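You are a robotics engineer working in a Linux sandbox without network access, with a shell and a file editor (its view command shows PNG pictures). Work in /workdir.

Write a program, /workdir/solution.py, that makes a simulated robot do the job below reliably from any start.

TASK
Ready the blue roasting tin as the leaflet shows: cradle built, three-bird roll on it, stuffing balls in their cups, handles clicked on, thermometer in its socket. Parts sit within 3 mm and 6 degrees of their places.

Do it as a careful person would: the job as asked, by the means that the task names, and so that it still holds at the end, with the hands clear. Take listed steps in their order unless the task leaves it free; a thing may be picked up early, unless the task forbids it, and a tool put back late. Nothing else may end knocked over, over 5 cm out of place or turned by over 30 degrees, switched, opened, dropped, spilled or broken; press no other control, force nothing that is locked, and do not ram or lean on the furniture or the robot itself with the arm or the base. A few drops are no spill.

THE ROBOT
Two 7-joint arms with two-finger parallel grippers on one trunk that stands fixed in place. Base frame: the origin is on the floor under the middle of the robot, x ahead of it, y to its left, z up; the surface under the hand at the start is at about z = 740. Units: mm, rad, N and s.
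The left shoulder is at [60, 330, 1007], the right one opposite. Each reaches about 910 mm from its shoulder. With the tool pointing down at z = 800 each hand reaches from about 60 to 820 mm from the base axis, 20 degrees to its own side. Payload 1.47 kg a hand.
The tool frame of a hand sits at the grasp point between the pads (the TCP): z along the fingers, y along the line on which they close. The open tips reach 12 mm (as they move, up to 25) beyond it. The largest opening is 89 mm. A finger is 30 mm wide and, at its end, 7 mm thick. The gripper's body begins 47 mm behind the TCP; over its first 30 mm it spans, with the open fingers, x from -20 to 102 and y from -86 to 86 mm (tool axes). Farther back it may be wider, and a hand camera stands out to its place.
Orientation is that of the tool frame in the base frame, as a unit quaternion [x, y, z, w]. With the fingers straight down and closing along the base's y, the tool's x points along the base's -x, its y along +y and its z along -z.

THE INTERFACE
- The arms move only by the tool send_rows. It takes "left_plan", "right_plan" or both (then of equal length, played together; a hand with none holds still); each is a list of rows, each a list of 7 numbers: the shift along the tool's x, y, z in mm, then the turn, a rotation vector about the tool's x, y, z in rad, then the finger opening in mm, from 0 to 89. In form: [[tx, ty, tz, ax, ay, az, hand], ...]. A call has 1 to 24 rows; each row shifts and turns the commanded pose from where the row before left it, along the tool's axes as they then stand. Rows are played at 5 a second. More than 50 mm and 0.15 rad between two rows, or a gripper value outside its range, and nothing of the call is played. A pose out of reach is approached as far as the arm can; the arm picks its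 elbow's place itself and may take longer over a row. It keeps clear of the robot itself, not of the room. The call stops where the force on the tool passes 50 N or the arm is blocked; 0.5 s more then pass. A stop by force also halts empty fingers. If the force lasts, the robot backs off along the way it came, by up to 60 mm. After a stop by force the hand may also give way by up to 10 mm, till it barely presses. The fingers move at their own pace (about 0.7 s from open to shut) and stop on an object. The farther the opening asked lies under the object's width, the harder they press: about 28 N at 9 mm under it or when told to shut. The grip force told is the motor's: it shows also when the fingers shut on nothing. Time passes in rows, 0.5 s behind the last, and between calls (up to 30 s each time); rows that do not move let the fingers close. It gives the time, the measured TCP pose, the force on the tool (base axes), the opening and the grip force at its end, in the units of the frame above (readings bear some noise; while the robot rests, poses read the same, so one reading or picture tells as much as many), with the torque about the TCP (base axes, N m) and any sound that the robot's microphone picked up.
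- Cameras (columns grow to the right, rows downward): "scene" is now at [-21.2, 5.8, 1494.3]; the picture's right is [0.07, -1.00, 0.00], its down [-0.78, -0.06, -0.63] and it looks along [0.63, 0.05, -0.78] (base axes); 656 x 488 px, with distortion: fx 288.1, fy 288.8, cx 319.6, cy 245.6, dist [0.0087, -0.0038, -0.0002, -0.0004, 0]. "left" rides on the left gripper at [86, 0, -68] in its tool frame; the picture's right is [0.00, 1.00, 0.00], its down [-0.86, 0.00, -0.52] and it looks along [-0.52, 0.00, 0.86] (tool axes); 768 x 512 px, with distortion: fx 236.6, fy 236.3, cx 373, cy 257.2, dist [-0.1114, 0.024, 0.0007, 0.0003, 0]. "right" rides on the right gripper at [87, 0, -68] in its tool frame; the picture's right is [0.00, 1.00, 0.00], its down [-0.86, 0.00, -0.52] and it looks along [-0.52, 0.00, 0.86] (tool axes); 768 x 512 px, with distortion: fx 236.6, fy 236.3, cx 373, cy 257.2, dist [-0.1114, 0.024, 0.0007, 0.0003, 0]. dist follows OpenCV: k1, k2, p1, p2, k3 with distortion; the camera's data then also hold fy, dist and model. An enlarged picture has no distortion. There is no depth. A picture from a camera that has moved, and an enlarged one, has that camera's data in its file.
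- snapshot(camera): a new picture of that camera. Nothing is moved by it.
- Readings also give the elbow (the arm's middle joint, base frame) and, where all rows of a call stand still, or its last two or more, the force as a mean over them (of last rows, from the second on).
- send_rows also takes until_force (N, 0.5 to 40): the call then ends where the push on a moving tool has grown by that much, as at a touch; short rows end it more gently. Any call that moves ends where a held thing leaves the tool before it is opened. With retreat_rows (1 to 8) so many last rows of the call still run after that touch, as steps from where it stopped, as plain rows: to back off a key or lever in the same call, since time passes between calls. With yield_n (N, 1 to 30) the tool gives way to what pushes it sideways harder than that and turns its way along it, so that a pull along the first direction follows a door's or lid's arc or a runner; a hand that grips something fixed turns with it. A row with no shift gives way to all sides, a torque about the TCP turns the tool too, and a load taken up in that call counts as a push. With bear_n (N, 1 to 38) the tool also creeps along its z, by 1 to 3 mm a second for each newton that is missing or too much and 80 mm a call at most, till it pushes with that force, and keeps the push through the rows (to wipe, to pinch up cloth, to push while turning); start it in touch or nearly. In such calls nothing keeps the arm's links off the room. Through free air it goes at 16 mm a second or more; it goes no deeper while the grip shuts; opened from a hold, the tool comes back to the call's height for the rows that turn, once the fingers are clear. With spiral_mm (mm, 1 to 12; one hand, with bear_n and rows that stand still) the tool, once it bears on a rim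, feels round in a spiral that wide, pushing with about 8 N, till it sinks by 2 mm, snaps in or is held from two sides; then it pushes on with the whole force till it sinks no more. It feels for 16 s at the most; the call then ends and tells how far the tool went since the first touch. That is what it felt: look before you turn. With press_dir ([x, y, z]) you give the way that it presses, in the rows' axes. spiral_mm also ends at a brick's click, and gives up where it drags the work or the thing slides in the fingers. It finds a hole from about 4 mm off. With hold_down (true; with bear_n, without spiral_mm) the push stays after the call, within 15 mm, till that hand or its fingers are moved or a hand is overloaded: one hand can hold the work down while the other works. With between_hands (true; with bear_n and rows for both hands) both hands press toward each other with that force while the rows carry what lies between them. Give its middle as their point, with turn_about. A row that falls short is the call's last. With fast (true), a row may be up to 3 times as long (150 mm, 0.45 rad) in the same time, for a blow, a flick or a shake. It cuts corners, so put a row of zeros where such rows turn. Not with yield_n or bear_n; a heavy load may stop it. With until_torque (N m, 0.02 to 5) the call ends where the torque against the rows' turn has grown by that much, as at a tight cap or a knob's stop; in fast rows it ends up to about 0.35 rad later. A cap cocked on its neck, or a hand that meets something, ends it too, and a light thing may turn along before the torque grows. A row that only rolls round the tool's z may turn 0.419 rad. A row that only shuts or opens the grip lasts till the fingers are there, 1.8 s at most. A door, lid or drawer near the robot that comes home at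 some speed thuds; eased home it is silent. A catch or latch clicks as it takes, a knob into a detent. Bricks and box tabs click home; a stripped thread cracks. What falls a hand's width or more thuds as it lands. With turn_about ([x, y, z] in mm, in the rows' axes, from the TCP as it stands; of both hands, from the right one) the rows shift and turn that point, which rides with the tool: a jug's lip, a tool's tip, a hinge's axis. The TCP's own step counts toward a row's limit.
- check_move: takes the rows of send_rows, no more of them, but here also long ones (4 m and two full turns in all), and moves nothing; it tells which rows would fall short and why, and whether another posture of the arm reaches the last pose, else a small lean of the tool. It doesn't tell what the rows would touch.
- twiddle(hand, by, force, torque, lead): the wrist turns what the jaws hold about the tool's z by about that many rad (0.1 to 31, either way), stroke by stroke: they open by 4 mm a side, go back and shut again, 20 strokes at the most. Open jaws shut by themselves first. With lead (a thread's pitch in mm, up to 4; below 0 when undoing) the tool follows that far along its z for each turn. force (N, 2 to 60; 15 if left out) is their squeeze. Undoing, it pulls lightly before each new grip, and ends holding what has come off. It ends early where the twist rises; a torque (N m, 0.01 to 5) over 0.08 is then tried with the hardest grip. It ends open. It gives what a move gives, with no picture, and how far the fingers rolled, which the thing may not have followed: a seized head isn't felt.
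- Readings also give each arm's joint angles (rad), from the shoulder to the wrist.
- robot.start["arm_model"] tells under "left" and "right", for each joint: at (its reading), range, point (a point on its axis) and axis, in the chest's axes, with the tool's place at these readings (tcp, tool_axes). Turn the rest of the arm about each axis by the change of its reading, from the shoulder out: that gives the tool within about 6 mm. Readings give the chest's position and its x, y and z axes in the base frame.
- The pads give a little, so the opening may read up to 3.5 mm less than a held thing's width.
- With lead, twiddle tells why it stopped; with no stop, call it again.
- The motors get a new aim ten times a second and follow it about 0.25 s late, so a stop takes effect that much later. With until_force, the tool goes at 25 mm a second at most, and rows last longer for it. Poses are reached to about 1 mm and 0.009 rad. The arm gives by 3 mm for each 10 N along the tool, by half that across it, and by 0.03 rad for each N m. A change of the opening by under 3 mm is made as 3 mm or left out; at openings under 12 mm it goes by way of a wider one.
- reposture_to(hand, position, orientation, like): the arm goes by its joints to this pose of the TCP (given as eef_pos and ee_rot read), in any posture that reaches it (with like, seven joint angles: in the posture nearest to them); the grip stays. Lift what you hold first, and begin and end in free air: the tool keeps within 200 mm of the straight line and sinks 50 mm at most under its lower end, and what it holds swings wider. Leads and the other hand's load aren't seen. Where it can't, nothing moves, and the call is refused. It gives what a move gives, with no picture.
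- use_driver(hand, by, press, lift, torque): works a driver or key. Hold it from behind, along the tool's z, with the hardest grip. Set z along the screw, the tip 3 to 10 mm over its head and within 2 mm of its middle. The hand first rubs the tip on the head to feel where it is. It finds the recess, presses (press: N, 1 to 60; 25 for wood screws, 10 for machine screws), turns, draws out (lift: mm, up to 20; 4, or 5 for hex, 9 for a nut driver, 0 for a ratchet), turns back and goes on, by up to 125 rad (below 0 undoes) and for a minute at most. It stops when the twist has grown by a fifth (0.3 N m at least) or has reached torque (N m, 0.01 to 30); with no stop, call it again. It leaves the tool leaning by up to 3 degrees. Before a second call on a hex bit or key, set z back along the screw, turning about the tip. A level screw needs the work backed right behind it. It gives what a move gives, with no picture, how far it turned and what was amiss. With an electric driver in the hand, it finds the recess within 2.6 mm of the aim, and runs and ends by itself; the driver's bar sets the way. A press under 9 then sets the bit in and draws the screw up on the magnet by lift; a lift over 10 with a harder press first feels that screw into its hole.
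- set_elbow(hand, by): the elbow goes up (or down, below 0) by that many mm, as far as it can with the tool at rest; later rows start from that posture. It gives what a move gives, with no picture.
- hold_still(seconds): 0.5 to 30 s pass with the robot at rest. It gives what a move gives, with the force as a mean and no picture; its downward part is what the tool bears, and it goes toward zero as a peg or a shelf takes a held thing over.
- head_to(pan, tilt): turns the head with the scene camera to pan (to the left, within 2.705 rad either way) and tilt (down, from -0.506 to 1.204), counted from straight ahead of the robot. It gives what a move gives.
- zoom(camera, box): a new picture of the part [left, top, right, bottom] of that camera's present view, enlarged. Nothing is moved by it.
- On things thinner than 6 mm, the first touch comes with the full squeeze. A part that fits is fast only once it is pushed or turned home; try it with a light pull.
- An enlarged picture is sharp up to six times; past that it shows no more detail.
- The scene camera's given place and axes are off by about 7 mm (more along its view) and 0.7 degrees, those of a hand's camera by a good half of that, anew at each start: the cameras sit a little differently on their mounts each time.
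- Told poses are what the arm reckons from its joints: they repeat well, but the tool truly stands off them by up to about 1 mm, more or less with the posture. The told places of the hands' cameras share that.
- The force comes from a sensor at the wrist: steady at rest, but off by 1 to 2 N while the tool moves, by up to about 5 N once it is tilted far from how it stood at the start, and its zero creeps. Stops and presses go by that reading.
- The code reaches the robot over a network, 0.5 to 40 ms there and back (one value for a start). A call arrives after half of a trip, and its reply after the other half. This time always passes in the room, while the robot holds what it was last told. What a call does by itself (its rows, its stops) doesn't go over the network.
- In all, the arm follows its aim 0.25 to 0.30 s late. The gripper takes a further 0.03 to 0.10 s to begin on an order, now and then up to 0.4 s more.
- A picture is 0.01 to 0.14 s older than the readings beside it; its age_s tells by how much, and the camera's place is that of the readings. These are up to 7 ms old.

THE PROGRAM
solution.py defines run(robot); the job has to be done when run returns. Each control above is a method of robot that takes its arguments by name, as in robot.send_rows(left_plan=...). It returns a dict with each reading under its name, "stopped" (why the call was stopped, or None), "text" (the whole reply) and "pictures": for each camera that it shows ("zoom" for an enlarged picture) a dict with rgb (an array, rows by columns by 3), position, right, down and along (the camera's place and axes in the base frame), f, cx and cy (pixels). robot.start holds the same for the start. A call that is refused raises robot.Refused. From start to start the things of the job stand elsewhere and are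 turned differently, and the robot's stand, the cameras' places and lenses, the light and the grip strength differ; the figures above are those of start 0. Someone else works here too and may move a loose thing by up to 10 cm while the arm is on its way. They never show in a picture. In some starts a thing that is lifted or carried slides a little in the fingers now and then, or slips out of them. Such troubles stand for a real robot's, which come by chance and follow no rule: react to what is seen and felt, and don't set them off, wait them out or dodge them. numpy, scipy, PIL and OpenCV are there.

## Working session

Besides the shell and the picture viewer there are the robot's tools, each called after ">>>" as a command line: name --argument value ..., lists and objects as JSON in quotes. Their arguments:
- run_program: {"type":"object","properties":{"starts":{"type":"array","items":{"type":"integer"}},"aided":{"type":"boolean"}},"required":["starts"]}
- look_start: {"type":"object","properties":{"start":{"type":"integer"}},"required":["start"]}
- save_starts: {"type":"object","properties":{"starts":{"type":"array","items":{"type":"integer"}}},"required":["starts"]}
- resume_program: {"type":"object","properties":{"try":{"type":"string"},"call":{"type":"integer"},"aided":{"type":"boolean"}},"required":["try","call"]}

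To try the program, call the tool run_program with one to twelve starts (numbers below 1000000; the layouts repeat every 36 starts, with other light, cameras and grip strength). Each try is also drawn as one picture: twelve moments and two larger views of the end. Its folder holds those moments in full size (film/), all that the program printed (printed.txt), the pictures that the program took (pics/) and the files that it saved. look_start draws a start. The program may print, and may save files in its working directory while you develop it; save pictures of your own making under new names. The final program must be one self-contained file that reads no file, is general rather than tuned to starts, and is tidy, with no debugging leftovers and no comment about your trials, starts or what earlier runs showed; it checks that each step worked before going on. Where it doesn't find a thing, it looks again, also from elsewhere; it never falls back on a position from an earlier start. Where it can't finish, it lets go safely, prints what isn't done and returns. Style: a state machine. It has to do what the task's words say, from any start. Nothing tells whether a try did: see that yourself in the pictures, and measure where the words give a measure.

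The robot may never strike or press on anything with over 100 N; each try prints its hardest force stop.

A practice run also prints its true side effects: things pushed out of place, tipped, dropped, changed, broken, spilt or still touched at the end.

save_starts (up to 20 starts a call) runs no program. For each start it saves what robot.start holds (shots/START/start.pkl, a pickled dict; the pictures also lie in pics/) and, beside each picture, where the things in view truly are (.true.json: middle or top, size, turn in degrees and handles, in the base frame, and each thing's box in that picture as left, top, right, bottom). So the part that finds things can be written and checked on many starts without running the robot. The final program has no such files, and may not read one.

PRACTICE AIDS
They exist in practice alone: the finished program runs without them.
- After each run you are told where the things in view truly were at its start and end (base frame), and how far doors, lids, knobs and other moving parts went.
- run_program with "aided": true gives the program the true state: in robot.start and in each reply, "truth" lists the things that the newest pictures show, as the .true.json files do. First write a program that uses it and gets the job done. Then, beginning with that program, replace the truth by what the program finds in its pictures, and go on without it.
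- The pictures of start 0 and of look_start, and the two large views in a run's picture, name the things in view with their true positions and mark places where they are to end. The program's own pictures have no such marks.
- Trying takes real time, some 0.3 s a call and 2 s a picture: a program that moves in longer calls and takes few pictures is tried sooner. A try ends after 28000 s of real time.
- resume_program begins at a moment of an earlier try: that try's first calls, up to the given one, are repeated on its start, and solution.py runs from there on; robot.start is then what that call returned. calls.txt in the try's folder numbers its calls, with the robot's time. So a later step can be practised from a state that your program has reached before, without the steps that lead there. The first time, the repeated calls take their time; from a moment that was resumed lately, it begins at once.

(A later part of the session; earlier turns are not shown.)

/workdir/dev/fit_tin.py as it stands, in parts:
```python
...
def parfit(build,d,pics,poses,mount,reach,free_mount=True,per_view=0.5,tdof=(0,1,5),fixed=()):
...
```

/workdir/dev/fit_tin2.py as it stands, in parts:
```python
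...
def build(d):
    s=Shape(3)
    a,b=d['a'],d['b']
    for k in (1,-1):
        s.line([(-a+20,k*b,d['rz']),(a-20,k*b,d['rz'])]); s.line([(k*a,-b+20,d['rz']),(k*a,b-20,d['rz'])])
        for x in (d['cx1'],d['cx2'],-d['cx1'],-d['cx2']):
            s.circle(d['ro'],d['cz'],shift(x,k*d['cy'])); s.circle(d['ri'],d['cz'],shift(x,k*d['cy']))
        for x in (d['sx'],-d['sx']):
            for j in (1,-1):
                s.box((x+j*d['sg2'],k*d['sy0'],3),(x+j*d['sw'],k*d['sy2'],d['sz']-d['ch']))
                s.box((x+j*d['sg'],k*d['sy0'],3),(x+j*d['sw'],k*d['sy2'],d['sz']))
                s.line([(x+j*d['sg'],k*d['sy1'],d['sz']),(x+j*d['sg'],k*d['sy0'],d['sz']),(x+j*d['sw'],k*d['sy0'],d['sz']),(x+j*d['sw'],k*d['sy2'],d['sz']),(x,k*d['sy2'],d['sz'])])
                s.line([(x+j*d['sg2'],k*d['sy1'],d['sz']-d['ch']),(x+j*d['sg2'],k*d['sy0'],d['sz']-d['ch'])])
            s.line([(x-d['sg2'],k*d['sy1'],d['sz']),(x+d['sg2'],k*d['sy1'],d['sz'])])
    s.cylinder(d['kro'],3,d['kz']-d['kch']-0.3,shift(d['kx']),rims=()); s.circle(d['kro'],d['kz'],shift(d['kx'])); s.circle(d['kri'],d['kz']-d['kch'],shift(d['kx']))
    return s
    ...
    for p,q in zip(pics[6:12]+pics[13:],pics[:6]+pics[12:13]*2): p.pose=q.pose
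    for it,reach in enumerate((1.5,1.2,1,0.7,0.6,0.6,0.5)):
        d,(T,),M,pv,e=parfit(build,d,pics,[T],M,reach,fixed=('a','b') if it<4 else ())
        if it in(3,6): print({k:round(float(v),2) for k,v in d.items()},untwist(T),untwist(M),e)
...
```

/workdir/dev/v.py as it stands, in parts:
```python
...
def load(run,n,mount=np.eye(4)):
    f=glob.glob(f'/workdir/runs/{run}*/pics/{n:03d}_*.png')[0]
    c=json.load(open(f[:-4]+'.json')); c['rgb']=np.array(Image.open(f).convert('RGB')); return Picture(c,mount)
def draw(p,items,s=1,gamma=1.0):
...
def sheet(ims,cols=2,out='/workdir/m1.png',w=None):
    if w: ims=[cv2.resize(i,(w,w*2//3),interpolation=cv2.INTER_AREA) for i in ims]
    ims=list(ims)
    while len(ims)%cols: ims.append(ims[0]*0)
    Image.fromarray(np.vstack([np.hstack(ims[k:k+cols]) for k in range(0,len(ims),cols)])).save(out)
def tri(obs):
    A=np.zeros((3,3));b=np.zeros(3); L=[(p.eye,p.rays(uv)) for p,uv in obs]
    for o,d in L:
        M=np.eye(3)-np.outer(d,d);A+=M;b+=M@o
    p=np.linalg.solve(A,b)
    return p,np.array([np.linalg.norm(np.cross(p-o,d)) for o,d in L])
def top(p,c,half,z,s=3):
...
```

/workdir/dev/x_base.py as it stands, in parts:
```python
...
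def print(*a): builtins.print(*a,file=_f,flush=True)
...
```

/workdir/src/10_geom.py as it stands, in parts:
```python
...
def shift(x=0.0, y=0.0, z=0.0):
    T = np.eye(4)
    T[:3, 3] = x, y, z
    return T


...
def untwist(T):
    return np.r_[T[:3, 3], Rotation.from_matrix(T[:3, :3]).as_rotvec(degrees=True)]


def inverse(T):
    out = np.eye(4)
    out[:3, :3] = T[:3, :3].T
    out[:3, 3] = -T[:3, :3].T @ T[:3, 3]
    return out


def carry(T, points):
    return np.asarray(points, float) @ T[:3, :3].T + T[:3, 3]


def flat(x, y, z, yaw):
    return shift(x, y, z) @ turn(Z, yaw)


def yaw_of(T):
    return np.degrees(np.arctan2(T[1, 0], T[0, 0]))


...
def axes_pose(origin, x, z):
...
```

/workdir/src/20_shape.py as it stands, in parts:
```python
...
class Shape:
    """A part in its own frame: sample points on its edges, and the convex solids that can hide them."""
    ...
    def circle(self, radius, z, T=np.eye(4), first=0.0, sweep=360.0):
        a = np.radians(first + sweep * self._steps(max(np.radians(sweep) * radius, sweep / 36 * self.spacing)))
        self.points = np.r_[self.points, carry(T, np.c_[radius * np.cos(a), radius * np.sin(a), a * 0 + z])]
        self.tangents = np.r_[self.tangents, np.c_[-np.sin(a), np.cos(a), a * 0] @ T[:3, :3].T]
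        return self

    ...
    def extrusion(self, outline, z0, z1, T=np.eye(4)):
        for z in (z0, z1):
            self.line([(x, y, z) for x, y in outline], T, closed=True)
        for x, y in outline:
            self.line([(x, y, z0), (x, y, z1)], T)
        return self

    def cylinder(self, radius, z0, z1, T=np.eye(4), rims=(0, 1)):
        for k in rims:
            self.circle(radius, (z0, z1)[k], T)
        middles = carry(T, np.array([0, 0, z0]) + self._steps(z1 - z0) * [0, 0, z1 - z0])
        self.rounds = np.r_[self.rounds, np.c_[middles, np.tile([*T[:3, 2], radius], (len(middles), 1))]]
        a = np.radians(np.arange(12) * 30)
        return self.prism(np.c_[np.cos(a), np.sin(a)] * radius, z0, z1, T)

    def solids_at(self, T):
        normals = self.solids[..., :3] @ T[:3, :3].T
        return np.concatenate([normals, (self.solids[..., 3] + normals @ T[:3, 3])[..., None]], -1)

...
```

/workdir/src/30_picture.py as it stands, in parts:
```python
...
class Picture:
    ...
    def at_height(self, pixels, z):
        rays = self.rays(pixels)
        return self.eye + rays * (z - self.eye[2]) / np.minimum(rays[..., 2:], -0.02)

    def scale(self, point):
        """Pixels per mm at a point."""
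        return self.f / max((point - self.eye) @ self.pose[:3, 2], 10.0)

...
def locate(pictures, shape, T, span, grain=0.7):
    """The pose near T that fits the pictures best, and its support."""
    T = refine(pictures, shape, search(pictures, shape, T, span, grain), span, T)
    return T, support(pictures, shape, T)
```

View /workdir/m1.png

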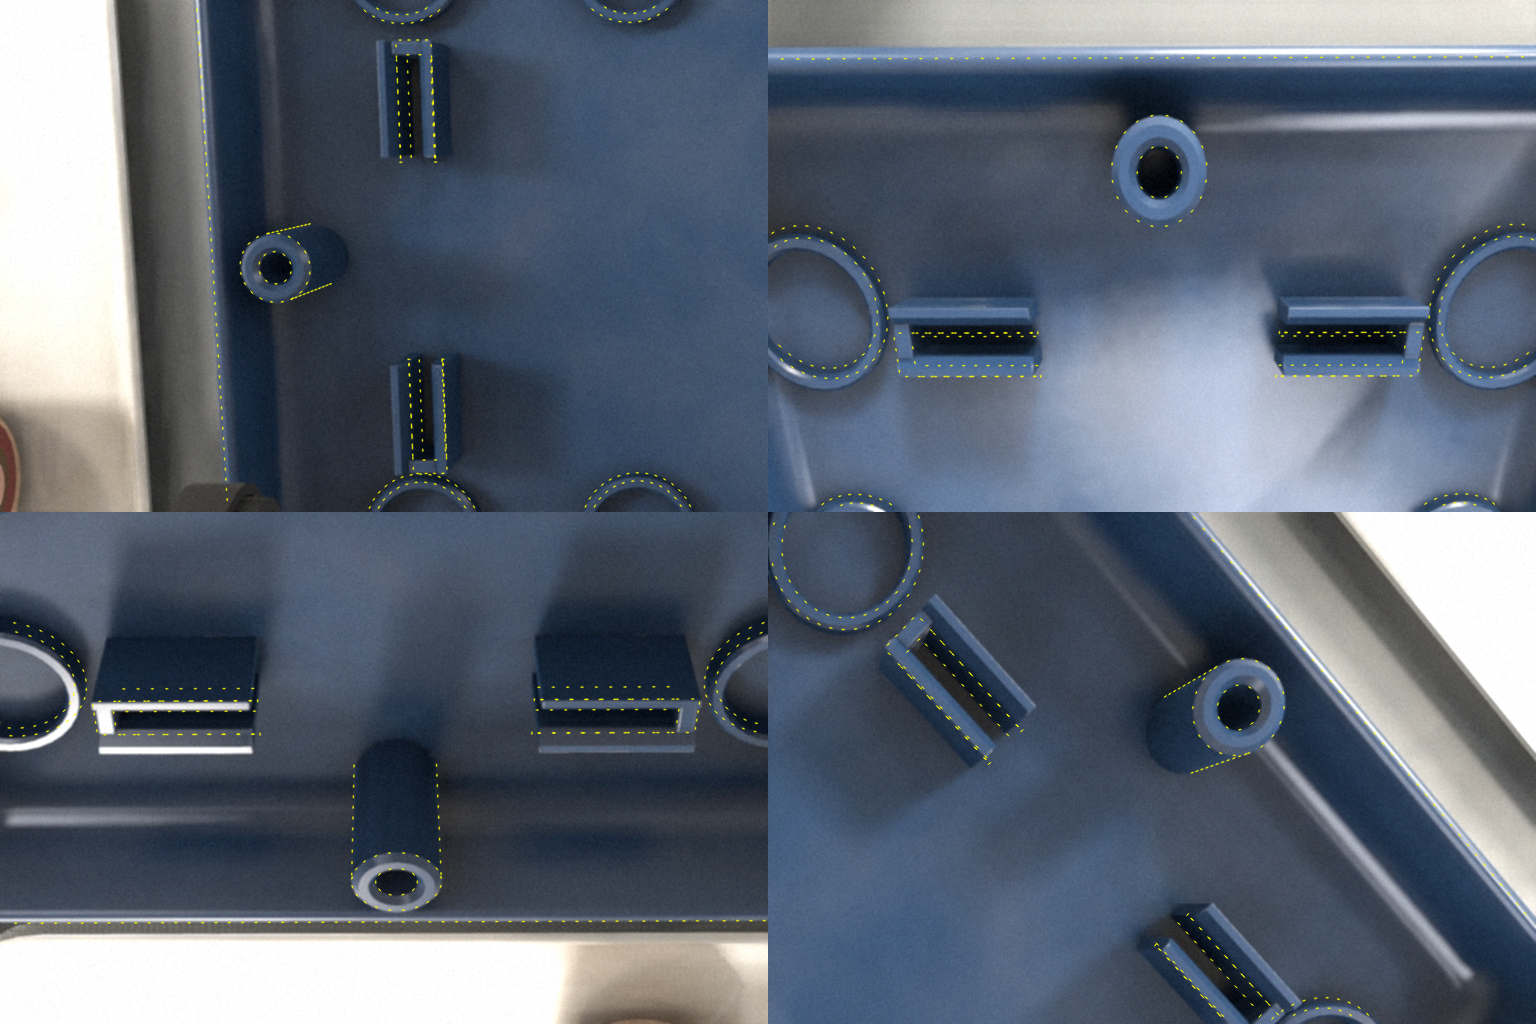

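```bash
cd /workdir/dev; python3 - <<'E'
from v import *
M=np.load('mount2L.npy'); Ti=inverse(flat(565,60,740,-90))
a,b,c,d=load('003',4,M),load('006',12,M),load('006',17,M),load('006',26,M)
for n,o in dict(A_sock_out=[(a,(376,41)),(b,(660,308)),(c,(100,241))],A_sock_in=[(a,(380,157)),(b,(519,309)),(c,(252,241))],A_mid_out=[(a,(431,41)),(b,(653,376)),(c,(94,190))],A_mid_in=[(a,(436,157)),(b,(515,376)),(c,(249,190))],
  B_sock_out=[(a,(395,474)),(b,(125,307)),(c,(694,239))],B_mid_in=[(a,(444,365)),(b,(267,376)),(c,(541,189))],sock=[(a,(275,267)),(b,(392,170)),(c,(396,372)),(d,(473,194))]).items():
    p,e=tri(o); print(n,carry(Ti,p),e)
E
```

```text
A_sock_out [103.9  -62.3   24.06] [0.27 0.19 0.1 ]
A_sock_in [103.9  -29.68  24.3 ] [0.13 0.17 0.29]
A_mid_out [ 88.57 -62.41  24.21] [0.56 0.96 0.52]
A_mid_in [ 88.52 -29.7   24.1 ] [0.57 0.39 0.24]
B_sock_out [104.1   63.54  23.64] [0.5  0.94 0.64]
B_mid_in [88.53 30.73 24.05] [0.67 0.46 0.3 ]
sock [131.14   0.37  36.09] [0.57 0.43 0.31 0.18]
```

```bash
cd /workdir/dev; sed -i 's/^init=.*/init=dict(a=149.9,b=109.9,rz=35,cx1=34,cx2=102,cy=87,cz=7,ro=17.8,ri=15.2,sx=96,sg=5.3,sw=7.6,sy0=30,sy1=59,sy2=63,sz=24.2,kx=131,kz=36,kro=9.5,kri=4.3,kch=1,ch=3,sg2=3.5)/' fit_tin2.py; sed -i 's/if it<4 else ()/if it<9 else ()/; s/(1.5,1.2,1,0.7,0.6,0.6,0.5)/(1,0.8,0.7,0.6,0.6,0.5,0.5)/' fit_tin2.py; python3 fit_tin2.py
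```

```text
{'a': 149.9, 'b': 109.9, 'rz': 31.6, 'cx1': 33.84, 'cx2': 101.51, 'cy': 86.89, 'cz': 4.68, 'ro': 17.87, 'ri': 15.24, 'sx': 95.89, 'sg': 5.43, 'sw': 7.81, 'sy0': 30.13, 'sy1': 58.59, 'sy2': 62.79, 'sz': 23.99, 'kx': 130.27, 'kz': 35.7, 'kro': 9.66, 'kri': 4.48, 'kch': 0.0, 'ch': 3.26, 'sg2': 3.33} [565.48  59.8  740.     0.     0.   -89.99] [-1.27 -0.37  0.98 -0.32 -0.27  0.04] 0.6432761681609788
{'a': 149.9, 'b': 109.9, 'rz': 31.28, 'cx1': 33.82, 'cx2': 101.46, 'cy': 86.93, 'cz': 4.39, 'ro': 17.89, 'ri': 15.21, 'sx': 95.76, 'sg': 5.42, 'sw': 7.8, 'sy0': 30.1, 'sy1': 58.52, 'sy2': 62.75, 'sz': 23.9, 'kx': 130.08, 'kz': 35.63, 'kro': 9.65, 'kri': 4.47, 'kch': 0.01, 'ch': 3.24, 'sg2': 3.33} [565.46  59.79 740.    -0.    -0.   -90.01] [-1.32 -0.38  1.39 -0.32 -0.26  0.06] 0.629016343045795
[[-0.24 -0.09  0.01  0.5  -0.33  0.14  0.12 -0.03 -0.11 -0.08  0.11  0.01  0.13 -0.1  -0.03]
 [ 0.08  0.24  0.01 -0.04 -0.27  0.14  0.08  0.09  0.11  0.1  -0.23 -0.   -0.07 -0.27  0.05]
 [-0.14 -0.04 -0.03 -0.05 -0.17  0.13  0.05  0.22 -0.01  0.02  0.07 -0.01 -0.04  0.03 -0.03]]
```

View /workdir/m1.png

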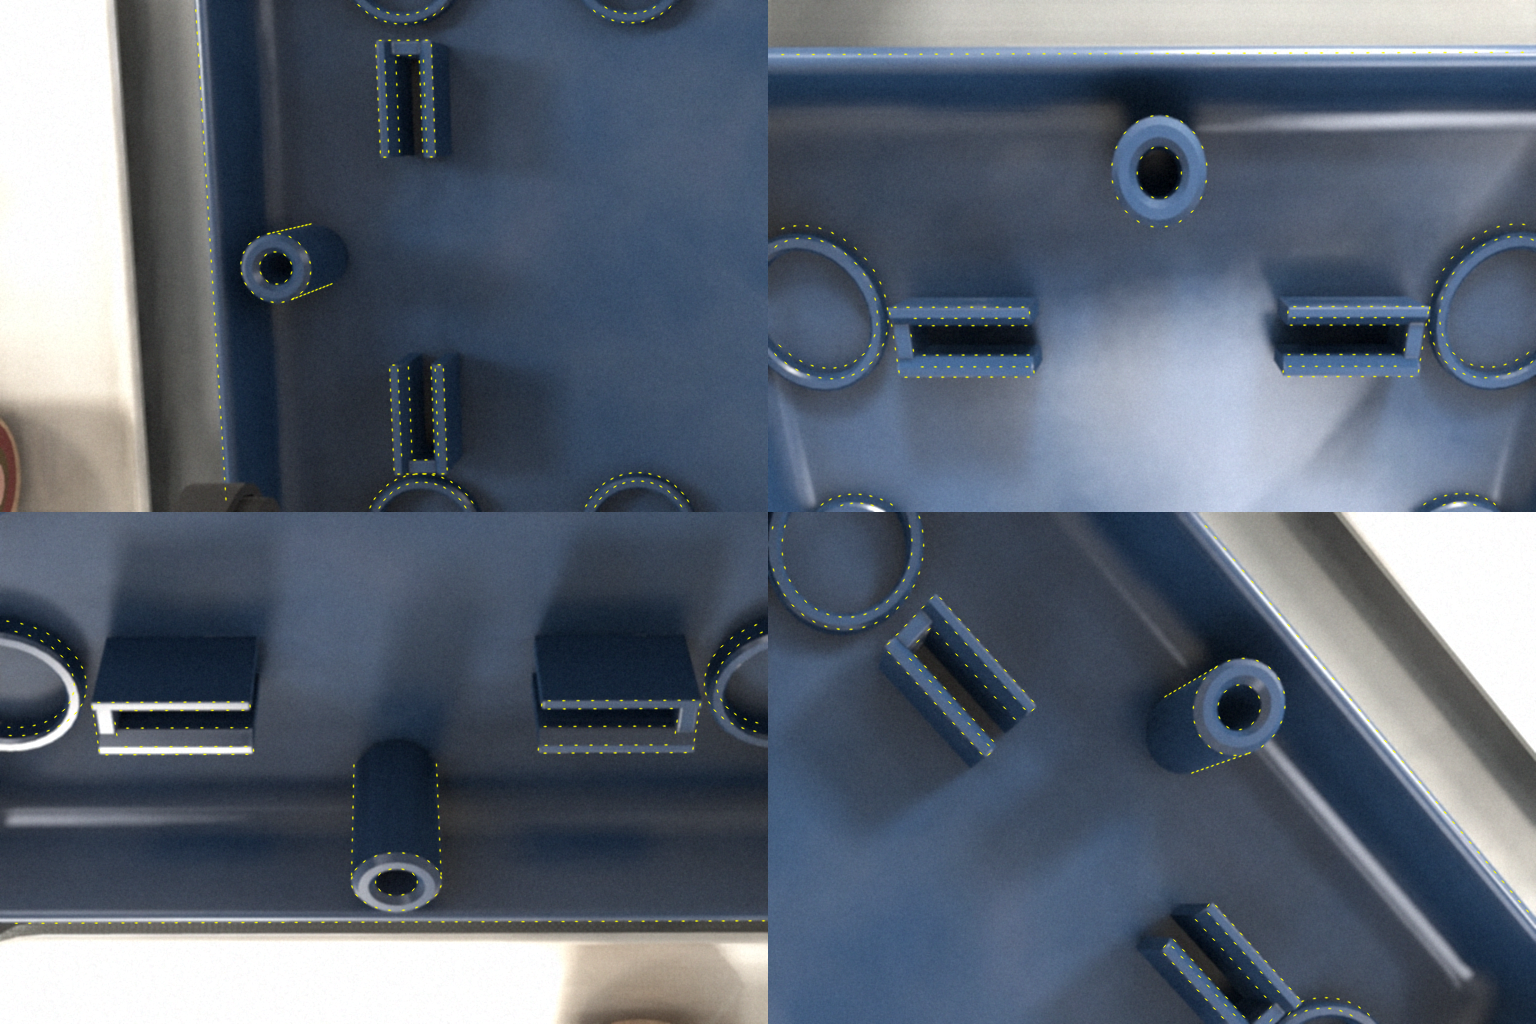

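```bash
cd /workdir/dev; sed -i 's/^init=.*/init=dict(a=149.9,b=109.9,rz=32,cx1=33.3,cx2=100,cy=85.5,cz=9,ro=17.6,ri=15.0,sx=96,sg=5.4,sw=7.7,sy0=30,sy1=58.6,sy2=62.8,sz=24,kx=130,kz=36,kro=8,kri=4.3,kch=1.5,ch=3,sg2=3.4,kr=9.6)/' fit_tin2.py; sed -i "s/s.cylinder(d\['kro'\],3,d\['kz'\]-d\['kch'\]-0.3/s.cylinder(d['kr'],3,d['kz']-d['kch']-0.3/; s/fixed=('a','b')/fixed=('sx',)/" fit_tin2.py; python3 fit_tin2.py
```

```text
{'a': 150.68, 'b': 110.66, 'rz': 29.91, 'cx1': 33.37, 'cx2': 100.01, 'cy': 86.6, 'cz': 9.12, 'ro': 17.78, 'ri': 14.66, 'sx': 96.0, 'sg': 5.43, 'sw': 7.83, 'sy0': 30.19, 'sy1': 58.69, 'sy2': 62.92, 'sz': 23.12, 'kx': 130.32, 'kz': 34.1, 'kro': 8.29, 'kri': 4.46, 'kch': -0.96, 'ch': 3.22, 'sg2': 3.34, 'kr': 9.58} [565.46  59.8  740.     0.     0.   -89.89] [-1.51 -0.15  1.41 -0.23 -0.23 -0.06] 0.5436168067904479
{'a': 150.98, 'b': 110.76, 'rz': 29.67, 'cx1': 33.37, 'cx2': 100.05, 'cy': 86.62, 'cz': 9.05, 'ro': 17.78, 'ri': 14.66, 'sx': 96.0, 'sg': 5.43, 'sw': 7.83, 'sy0': 30.19, 'sy1': 58.69, 'sy2': 62.95, 'sz': 23.14, 'kx': 130.32, 'kz': 34.12, 'kro': 8.29, 'kri': 4.47, 'kch': -0.98, 'ch': 3.2, 'sg2': 3.34, 'kr': 9.59} [565.46  59.79 740.     0.     0.   -89.95] [-1.43 -0.2   1.39 -0.24 -0.25 -0.01] 0.5272329898824378
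[[-0.11 -0.14  0.09 -0.34 -0.16  0.18  0.04 -0.09 -0.02  0.02  0.13  0.17  0.15  0.03  0.03]
 [ 0.04  0.05  0.24 -0.07 -0.15  0.12  0.07 -0.07  0.15  0.09 -0.18 -0.12  0.02 -0.26  0.07]
 [-0.09 -0.14 -0.1  -0.03 -0.15 -0.14  0.08  0.06 -0.23  0.02  0.17  0.04  0.31  0.15  0.05]]
```

View /workdir/m1.png

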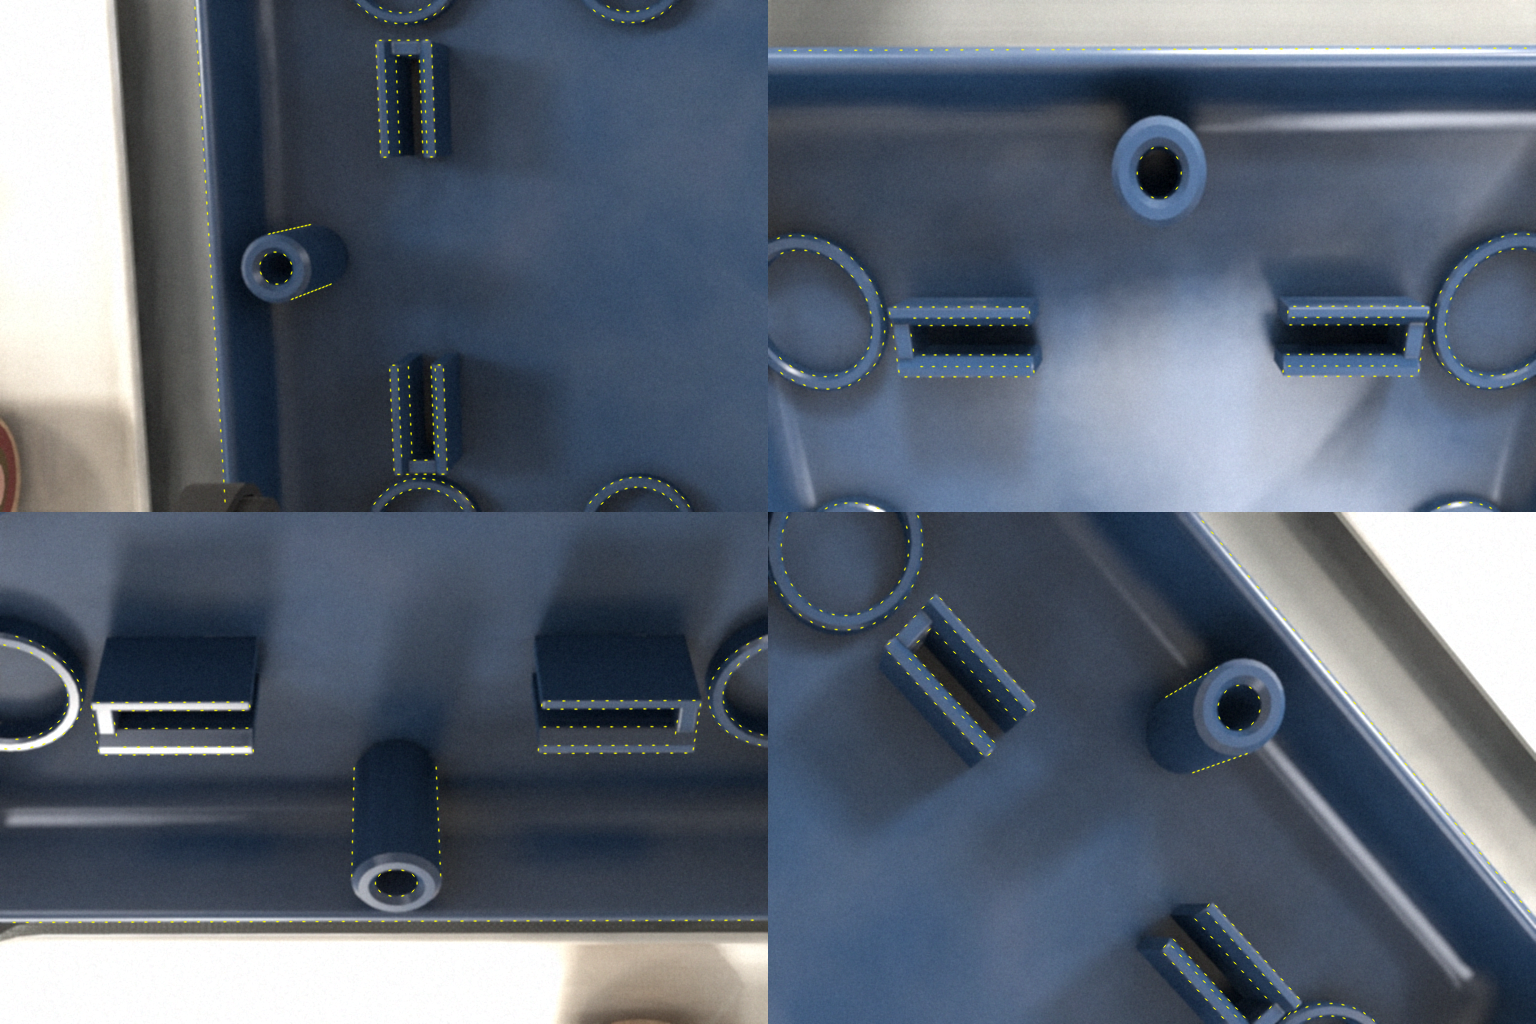

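```bash
cd /workdir/dev; python3 - <<'E'
from v import *
M=np.load('mount2L.npy')
F=flat(509,253,748,-86)@axes_pose((3,0,40),Y,X)
ims=[top(load('006',n,M),F,(70,52),0,7) for n in (41,37)]
sheet(ims,2)
E
```

```text
(no output)
```

View /workdir/m1.png

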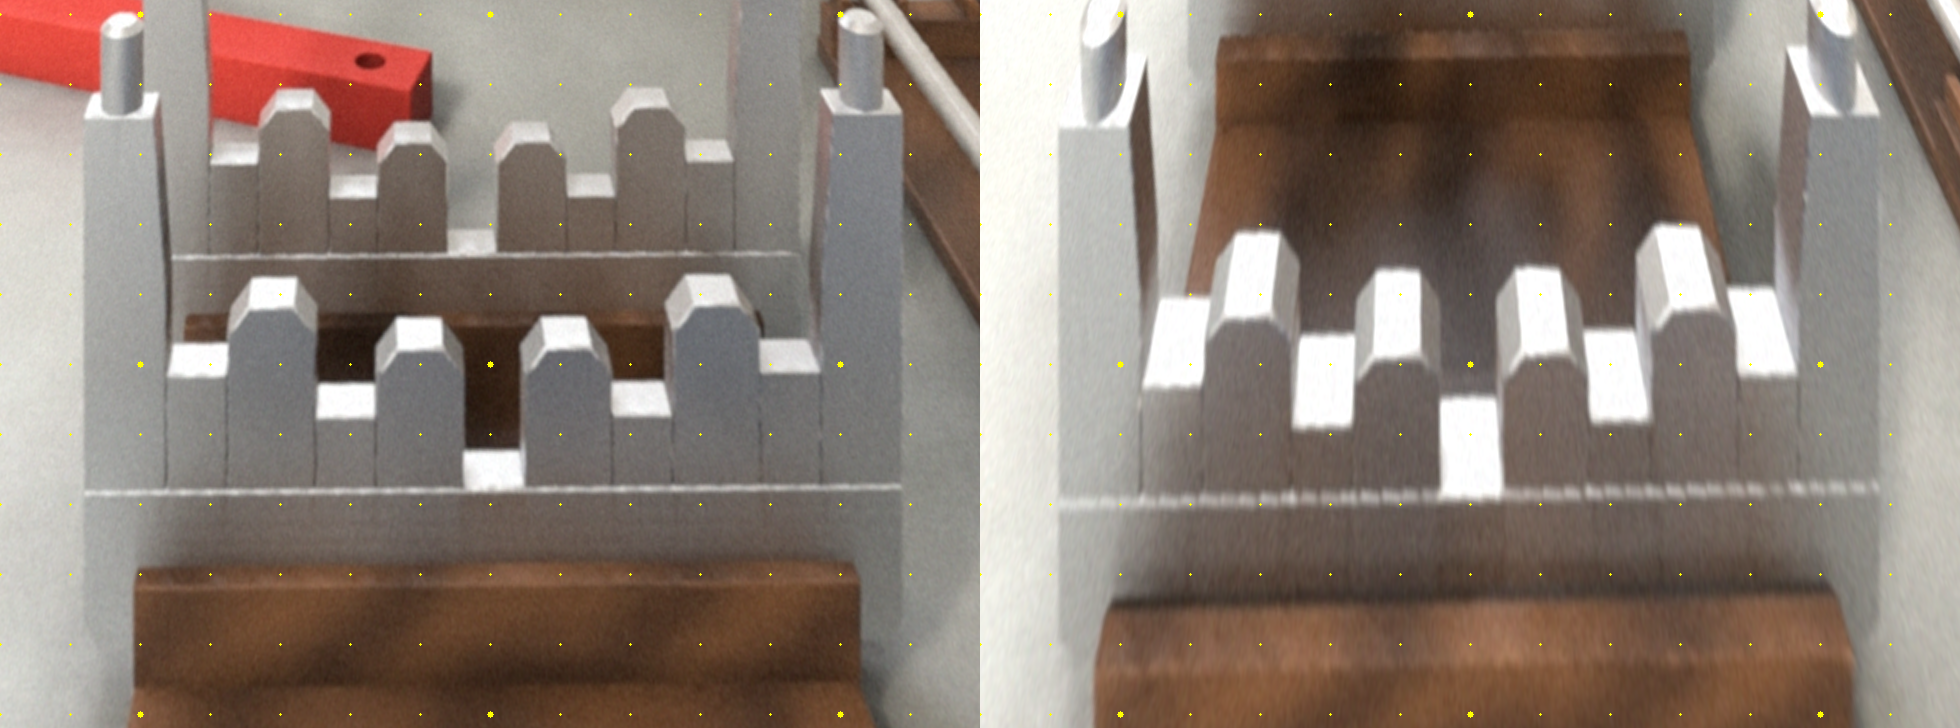

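```bash
cd /workdir/dev; cat > fit_frame.py <<'E'
from v import *
from fit_tin import parfit
UP=axes_pose((0,0,0),Y,X)
init=dict(w=58.2,t=3,pin=46.8,pin2=48.2,pz=75,py=53,pr=3,ptop=86.5,n0=4.3,z0=22.3,n1a=16.5,n1b=25,z1=32.5,n2a=38,z2=38.5,t1=42.3,t2=48.3,ch=3,chz=3.5)
def build(d):
    s=Shape(2)
    g=type('g',(),d)
    half=[(g.w,0),(g.w,g.pz),(g.pin2,g.pz),(g.pin,g.z2),(g.n2a,g.z2),(g.n2a,g.t2-g.chz),(g.n2a-g.ch,g.t2),(g.n1b+g.ch,g.t2),(g.n1b,g.t2-g.chz),(g.n1b,g.z1),(g.n1a,g.z1),(g.n1a,g.t1-g.chz),(g.n1a-g.ch,g.t1),(g.n0+g.ch,g.t1),(g.n0,g.t1-g.chz),(g.n0,g.z0)]
    s.extrusion(half+[(-y,z) for y,z in half[::-1]],-g.t,g.t,UP)
    s.box((-g.t,-g.w,0),(g.t,g.w,g.z0))
    for k in (1,-1):
        for y0,y1,z in ((g.n0,g.w,g.z1),(g.n1b,g.w,g.z2),(g.n0,g.n1a,g.t1-g.chz),(g.n1b,g.n2a,g.t2-g.chz),(g.n0+g.ch,g.n1a-g.ch,g.t1),(g.n1b+g.ch,g.n2a-g.ch,g.t2),(g.pin2,g.w,g.pz)):
            s.box((-g.t,k*y0,0),(g.t,k*y1,z))
        s.cylinder(g.pr,g.pz,g.ptop-1,shift(0,k*g.py),rims=(1,))
    return s
if __name__=='__main__':
    M=np.load('mount2L.npy')
    pics=[load('006',n,M) for n in (34,37,41,44,48,52)]+[load('003',n,M) for n in (7,10,12)]
    Ts=[flat(505,301,748,-86),flat(509,253,748,-86)]; d=init
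    for k in range(2):
        Ts[k],sup=locate(pics,build(d),Ts[k],[3,3,0,0,0,2]); print(untwist(Ts[k]),sup)
    for p in pics: p.screens=np.concatenate([build(d).solids_at(T) for T in Ts]+[Shape().box((-40,-50,-8),(40,50,14)).solids_at(Ts[0]@shift(24))]) ; p.screens[...,3]-=1.25
    for it,reach in enumerate((1,0.8,0.7,0.6,0.5)):
        d,Ts,M2,pv,e=parfit(build,d,pics,Ts,M,reach,free_mount=False,tdof=(0,1,4,5))
    print({k:round(float(v),2) for k,v in d.items()},[untwist(T) for T in Ts],e); print(pv.T)
    sheet([draw(p,[(build(d),T) for T in Ts]) for p in (pics[0],pics[2],pics[3],pics[5])])
E
python3 fit_frame.py
```

```text
[505.51 300.96 748.     0.     0.   -85.51] 0.5704476875455099
[509.24 252.61 748.     0.     0.   -85.53] 0.6111897228084908
{'w': 58.35, 't': 3.09, 'pin': 46.54, 'pin2': 48.37, 'pz': 75.82, 'py': 53.48, 'pr': 3.05, 'ptop': 88.2, 'n0': 4.49, 'z0': 22.18, 'n1a': 16.81, 'n1b': 25.67, 'z1': 32.77, 'n2a': 37.96, 'z2': 38.91, 't1': 42.52, 't2': 48.6, 'ch': 2.8, 'chz': 4.22} [array([505.38, 301.  , 748.  ,   0.07,   0.08, -85.53]), array([509.18, 252.67, 748.  ,   0.06,   0.06, -85.51])] 0.49601049819970366
[[ 0.43  0.08 -0.31  0.01 -0.33  0.13 -0.18 -0.08  0.25]
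 [ 0.01  0.06 -0.02 -0.09  0.17 -0.34  0.22  0.03 -0.02]
 [-0.05  0.14  0.    0.01 -0.04 -0.1  -0.04 -0.05  0.1 ]]
```

View /workdir/m1.png

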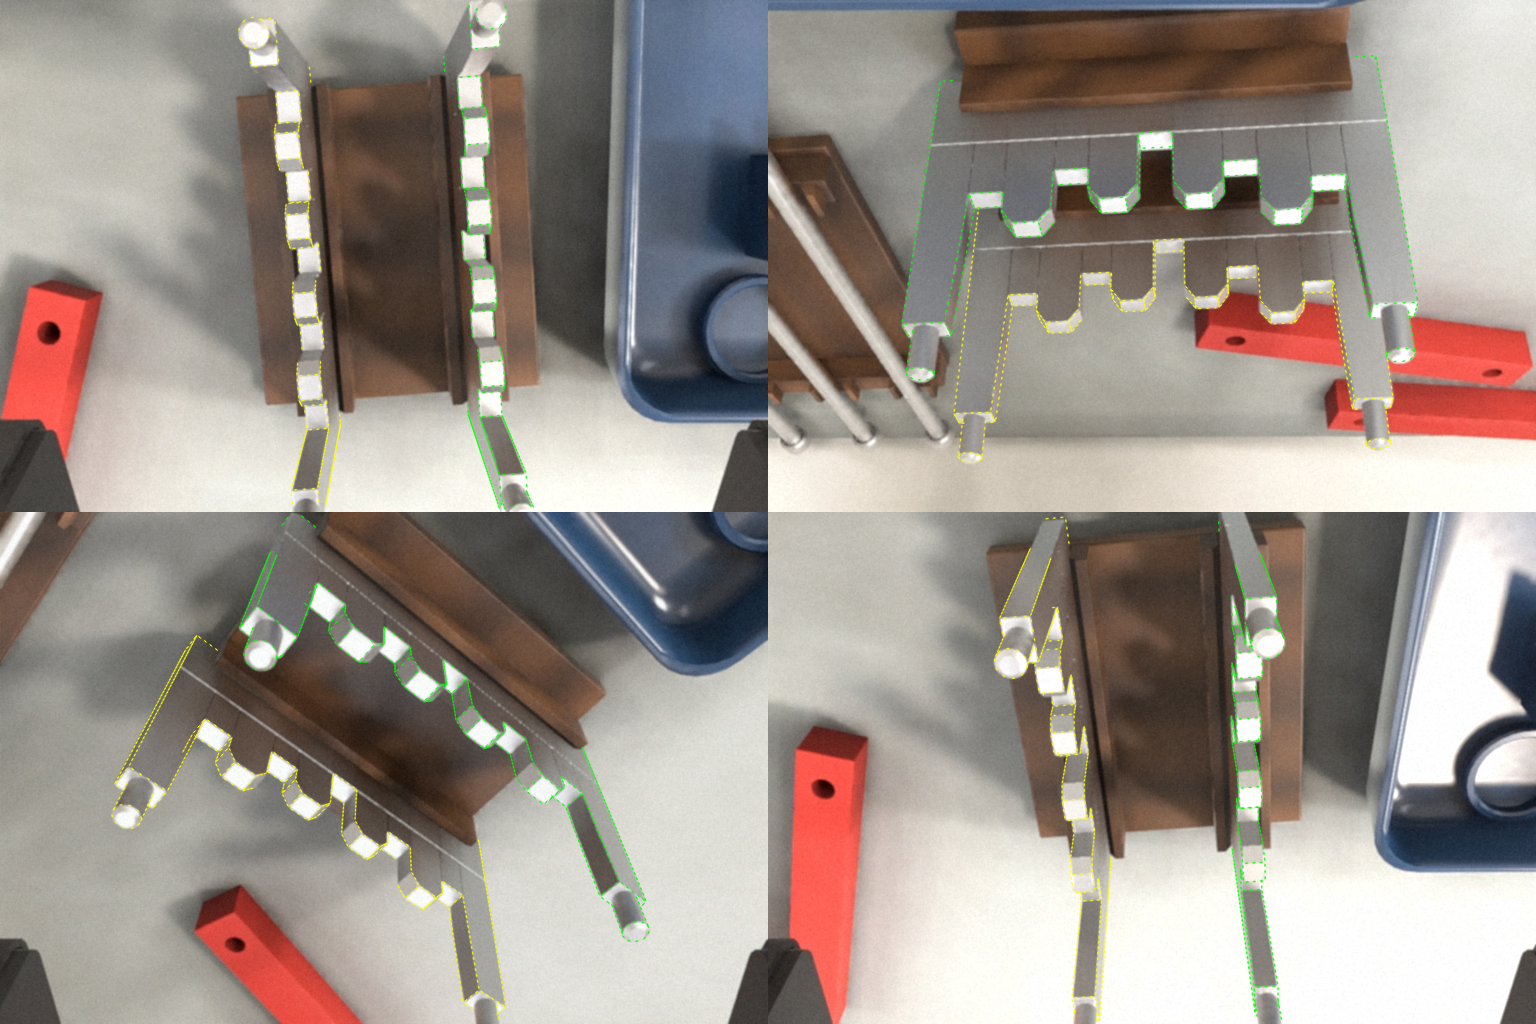

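```bash
cd /workdir/dev; python3 - <<'E'
from v import *
M=np.load('mount2L.npy')
a,b=load('006',84,M),load('006',88,M)
print('tip',tri([(a,(603,253)),(b,(1126-768,402))]))
print('dial',tri([(a,(220,290)),(b,(1010-768,93))]))
print('stand top',tri([(a,(434,440)),(b,(908-768,358))]))
print(a.scale(np.array([700,0,760])),a.at_height([[345,222],[516,295],[260,405]],744))
R=flat(675,361,740,-85)
ims=[top(load('006',55,M),R,(125,85),19,4),top(load('006',69,M),flat(410,420,740,0),(125,85),16,4)]
ims+=[cv2.resize(load('006',n,M).rgb,(1000,680)) for n in (61,72)]
sheet(ims,2,w=900)
E
```

```text
tip (array([771.38, -13.71, 762.43]), array([0.02, 0.02]))
dial (array([699.95,  -6.76, 760.21]), array([0.17, 0.17]))
stand top (array([735.3 , -40.79, 773.45]), array([0.02, 0.02]))
5.981221059203351 [[727.31 -10.05 744.  ]
 [763.45 -36.41 744.  ]
 [709.59 -51.57 744.  ]]
```

View /workdir/m1.png

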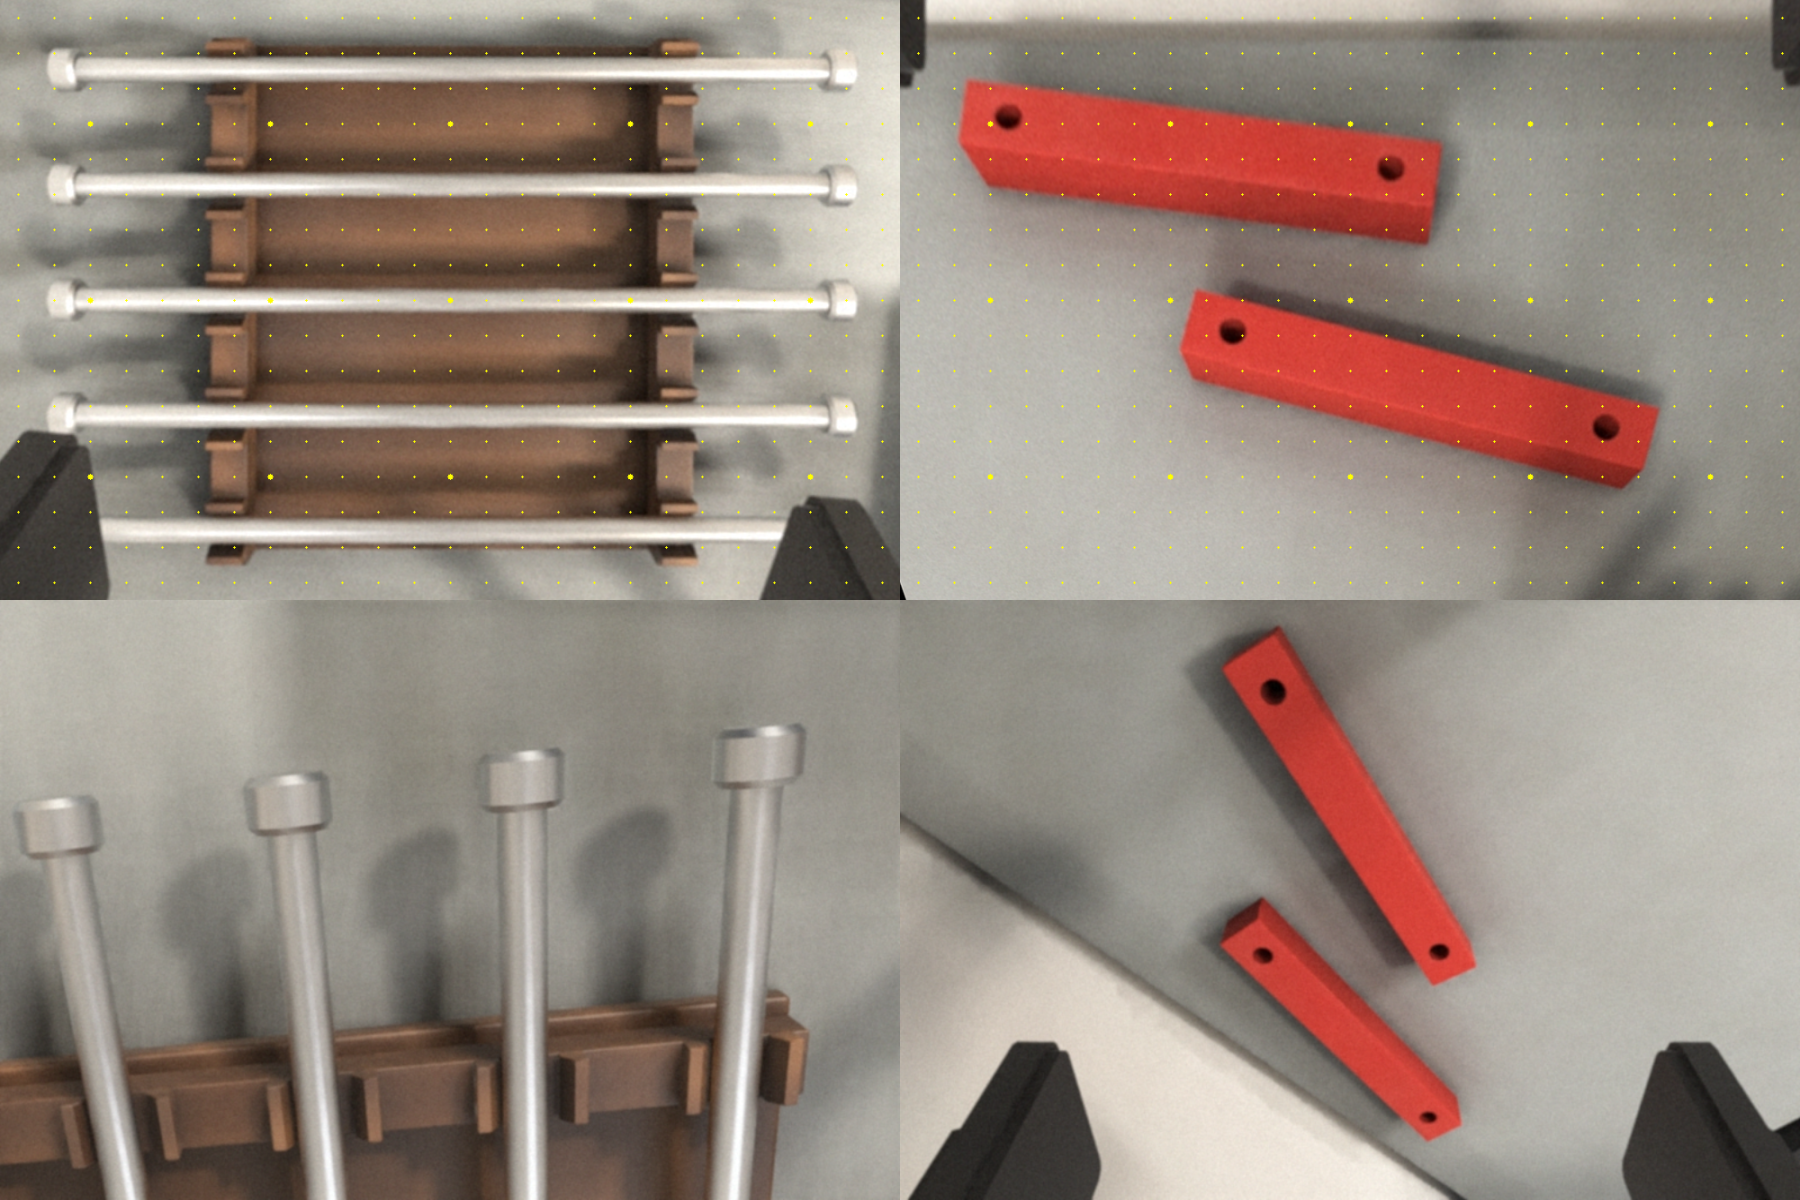

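```bash
cd /workdir/dev; cat > fit_rest.py <<'E'
from v import *
from fit_tin import parfit
AX=axes_pose((0,0,0),Y,X)
def rod(d):
    s=Shape(3); s.cylinder(d['r'],-d['a'],d['a'],AX,rims=()); s.spacing=1.5
    s.cylinder(d['R'],d['a'],d['b'],AX); s.cylinder(d['R'],-d['b'],-d['a'],AX); return s
def handle(d):
    s=Shape(3); s.box((-d['l'],-d['w'],0),(d['l'],d['w'],d['h']),edges=True); s.spacing=1.5
    for k in (1,-1): s.circle(d['r'],d['h'],shift(k*d['x']))
    return s
def thermo(d):
    s=Shape(2); s.cylinder(d['R'],-d['t'],0); s.cylinder(d['r'],-d['l'],-d['t'],rims=(0,)); return s
def stand(d):
    s=Shape(2); s.cylinder(d['R'],0,d['t']); s.cylinder(d['r'],d['t'],d['h']); s.circle(d['ri'],d['h']-1); return s
M=np.load('mount2L.npy'); ims=[]
def go(build,d,pics,Ts,span,tdof,show,occl=None):
    for k in range(len(Ts)): Ts[k],sup=locate(pics,build(d),Ts[k],span)
    for reach in (2,1.5,1,0.8,0.6,0.5): d,Ts,M2,pv,e=parfit(build,d,pics,Ts,M,reach,free_mount=False,tdof=tdof,per_view=0.2)
    print({k:round(float(v),2) for k,v in d.items()},e); print(np.array([[*T[:3,3],yaw_of(T),*T[:3,2]] for T in Ts]))
    for k in show: ims.append(draw(pics[k],[(build(d),T) for T in Ts]))
go(rod,dict(r=3.5,R=6,a=101.5,b=108.5),[load('006',n,M) for n in (55,56,60,61,64,65)],[flat(675+32*k,361+2.7*k,759,-85) for k in range(-2,3)],[3,3,2,0,0,1],(0,1,2,5),[1])
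go(handle,dict(l=66,w=9,h=16,r=3.6,x=53.3),[load('006',n,M) for n in (69,72,76)],[flat(368,462,740,-8),flat(444,401,740,-14)],[8,8,0,0,0,4],(0,1,5),[1])
ps=[load('006',n,M) for n in (84,88,11,29)]
go(thermo,dict(R=20,t=14,r=4,l=72),ps,[axes_pose((700,-6.8,760.2),Z,np.array([-71,7,-2.]))],[2,2,2,3,3,0],(0,1,2,3,4),[0,1])
go(stand,dict(R=26,t=4,r=10,h=33,ri=4.4),ps[:2],[flat(735.3,-40.8,740,0)],[2,2,0,0,0,0],(0,1),[])
sheet(ims,2,w=700)
E
python3 fit_rest.py
```

```text
{'r': 3.06, 'R': 5.33, 'a': 102.24, 'b': 108.51} 0.6576443589193505
[[611.53 353.83 761.87 -85.01   0.     0.     1.  ]
 [643.65 357.44 761.2  -84.99   0.     0.     1.  ]
 [675.86 360.21 761.24 -85.     0.     0.     1.  ]
 [708.09 363.03 761.12 -84.97   0.     0.     1.  ]
 [740.32 365.82 761.07 -85.06   0.     0.     1.  ]]
{'l': 66.66, 'w': 9.29, 'h': 15.0, 'r': 3.32, 'x': 53.85} 0.40822405205709206
[[368.2  465.33 740.    -7.79   0.     0.     1.  ]
 [435.55 396.39 740.   -14.7    0.     0.     1.  ]]
{'R': 19.66, 't': 13.31, 'r': 4.03, 'l': 72.64} 0.6929766519209156
[[700.92  -7.09 759.13 174.41  -0.99   0.09  -0.04]]
{'R': 25.86, 't': 8.03, 'r': 11.0, 'h': 33.58, 'ri': 4.4} 0.7433360737210742
[[735.34 -40.76 740.     0.     0.     0.     1.  ]]
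```

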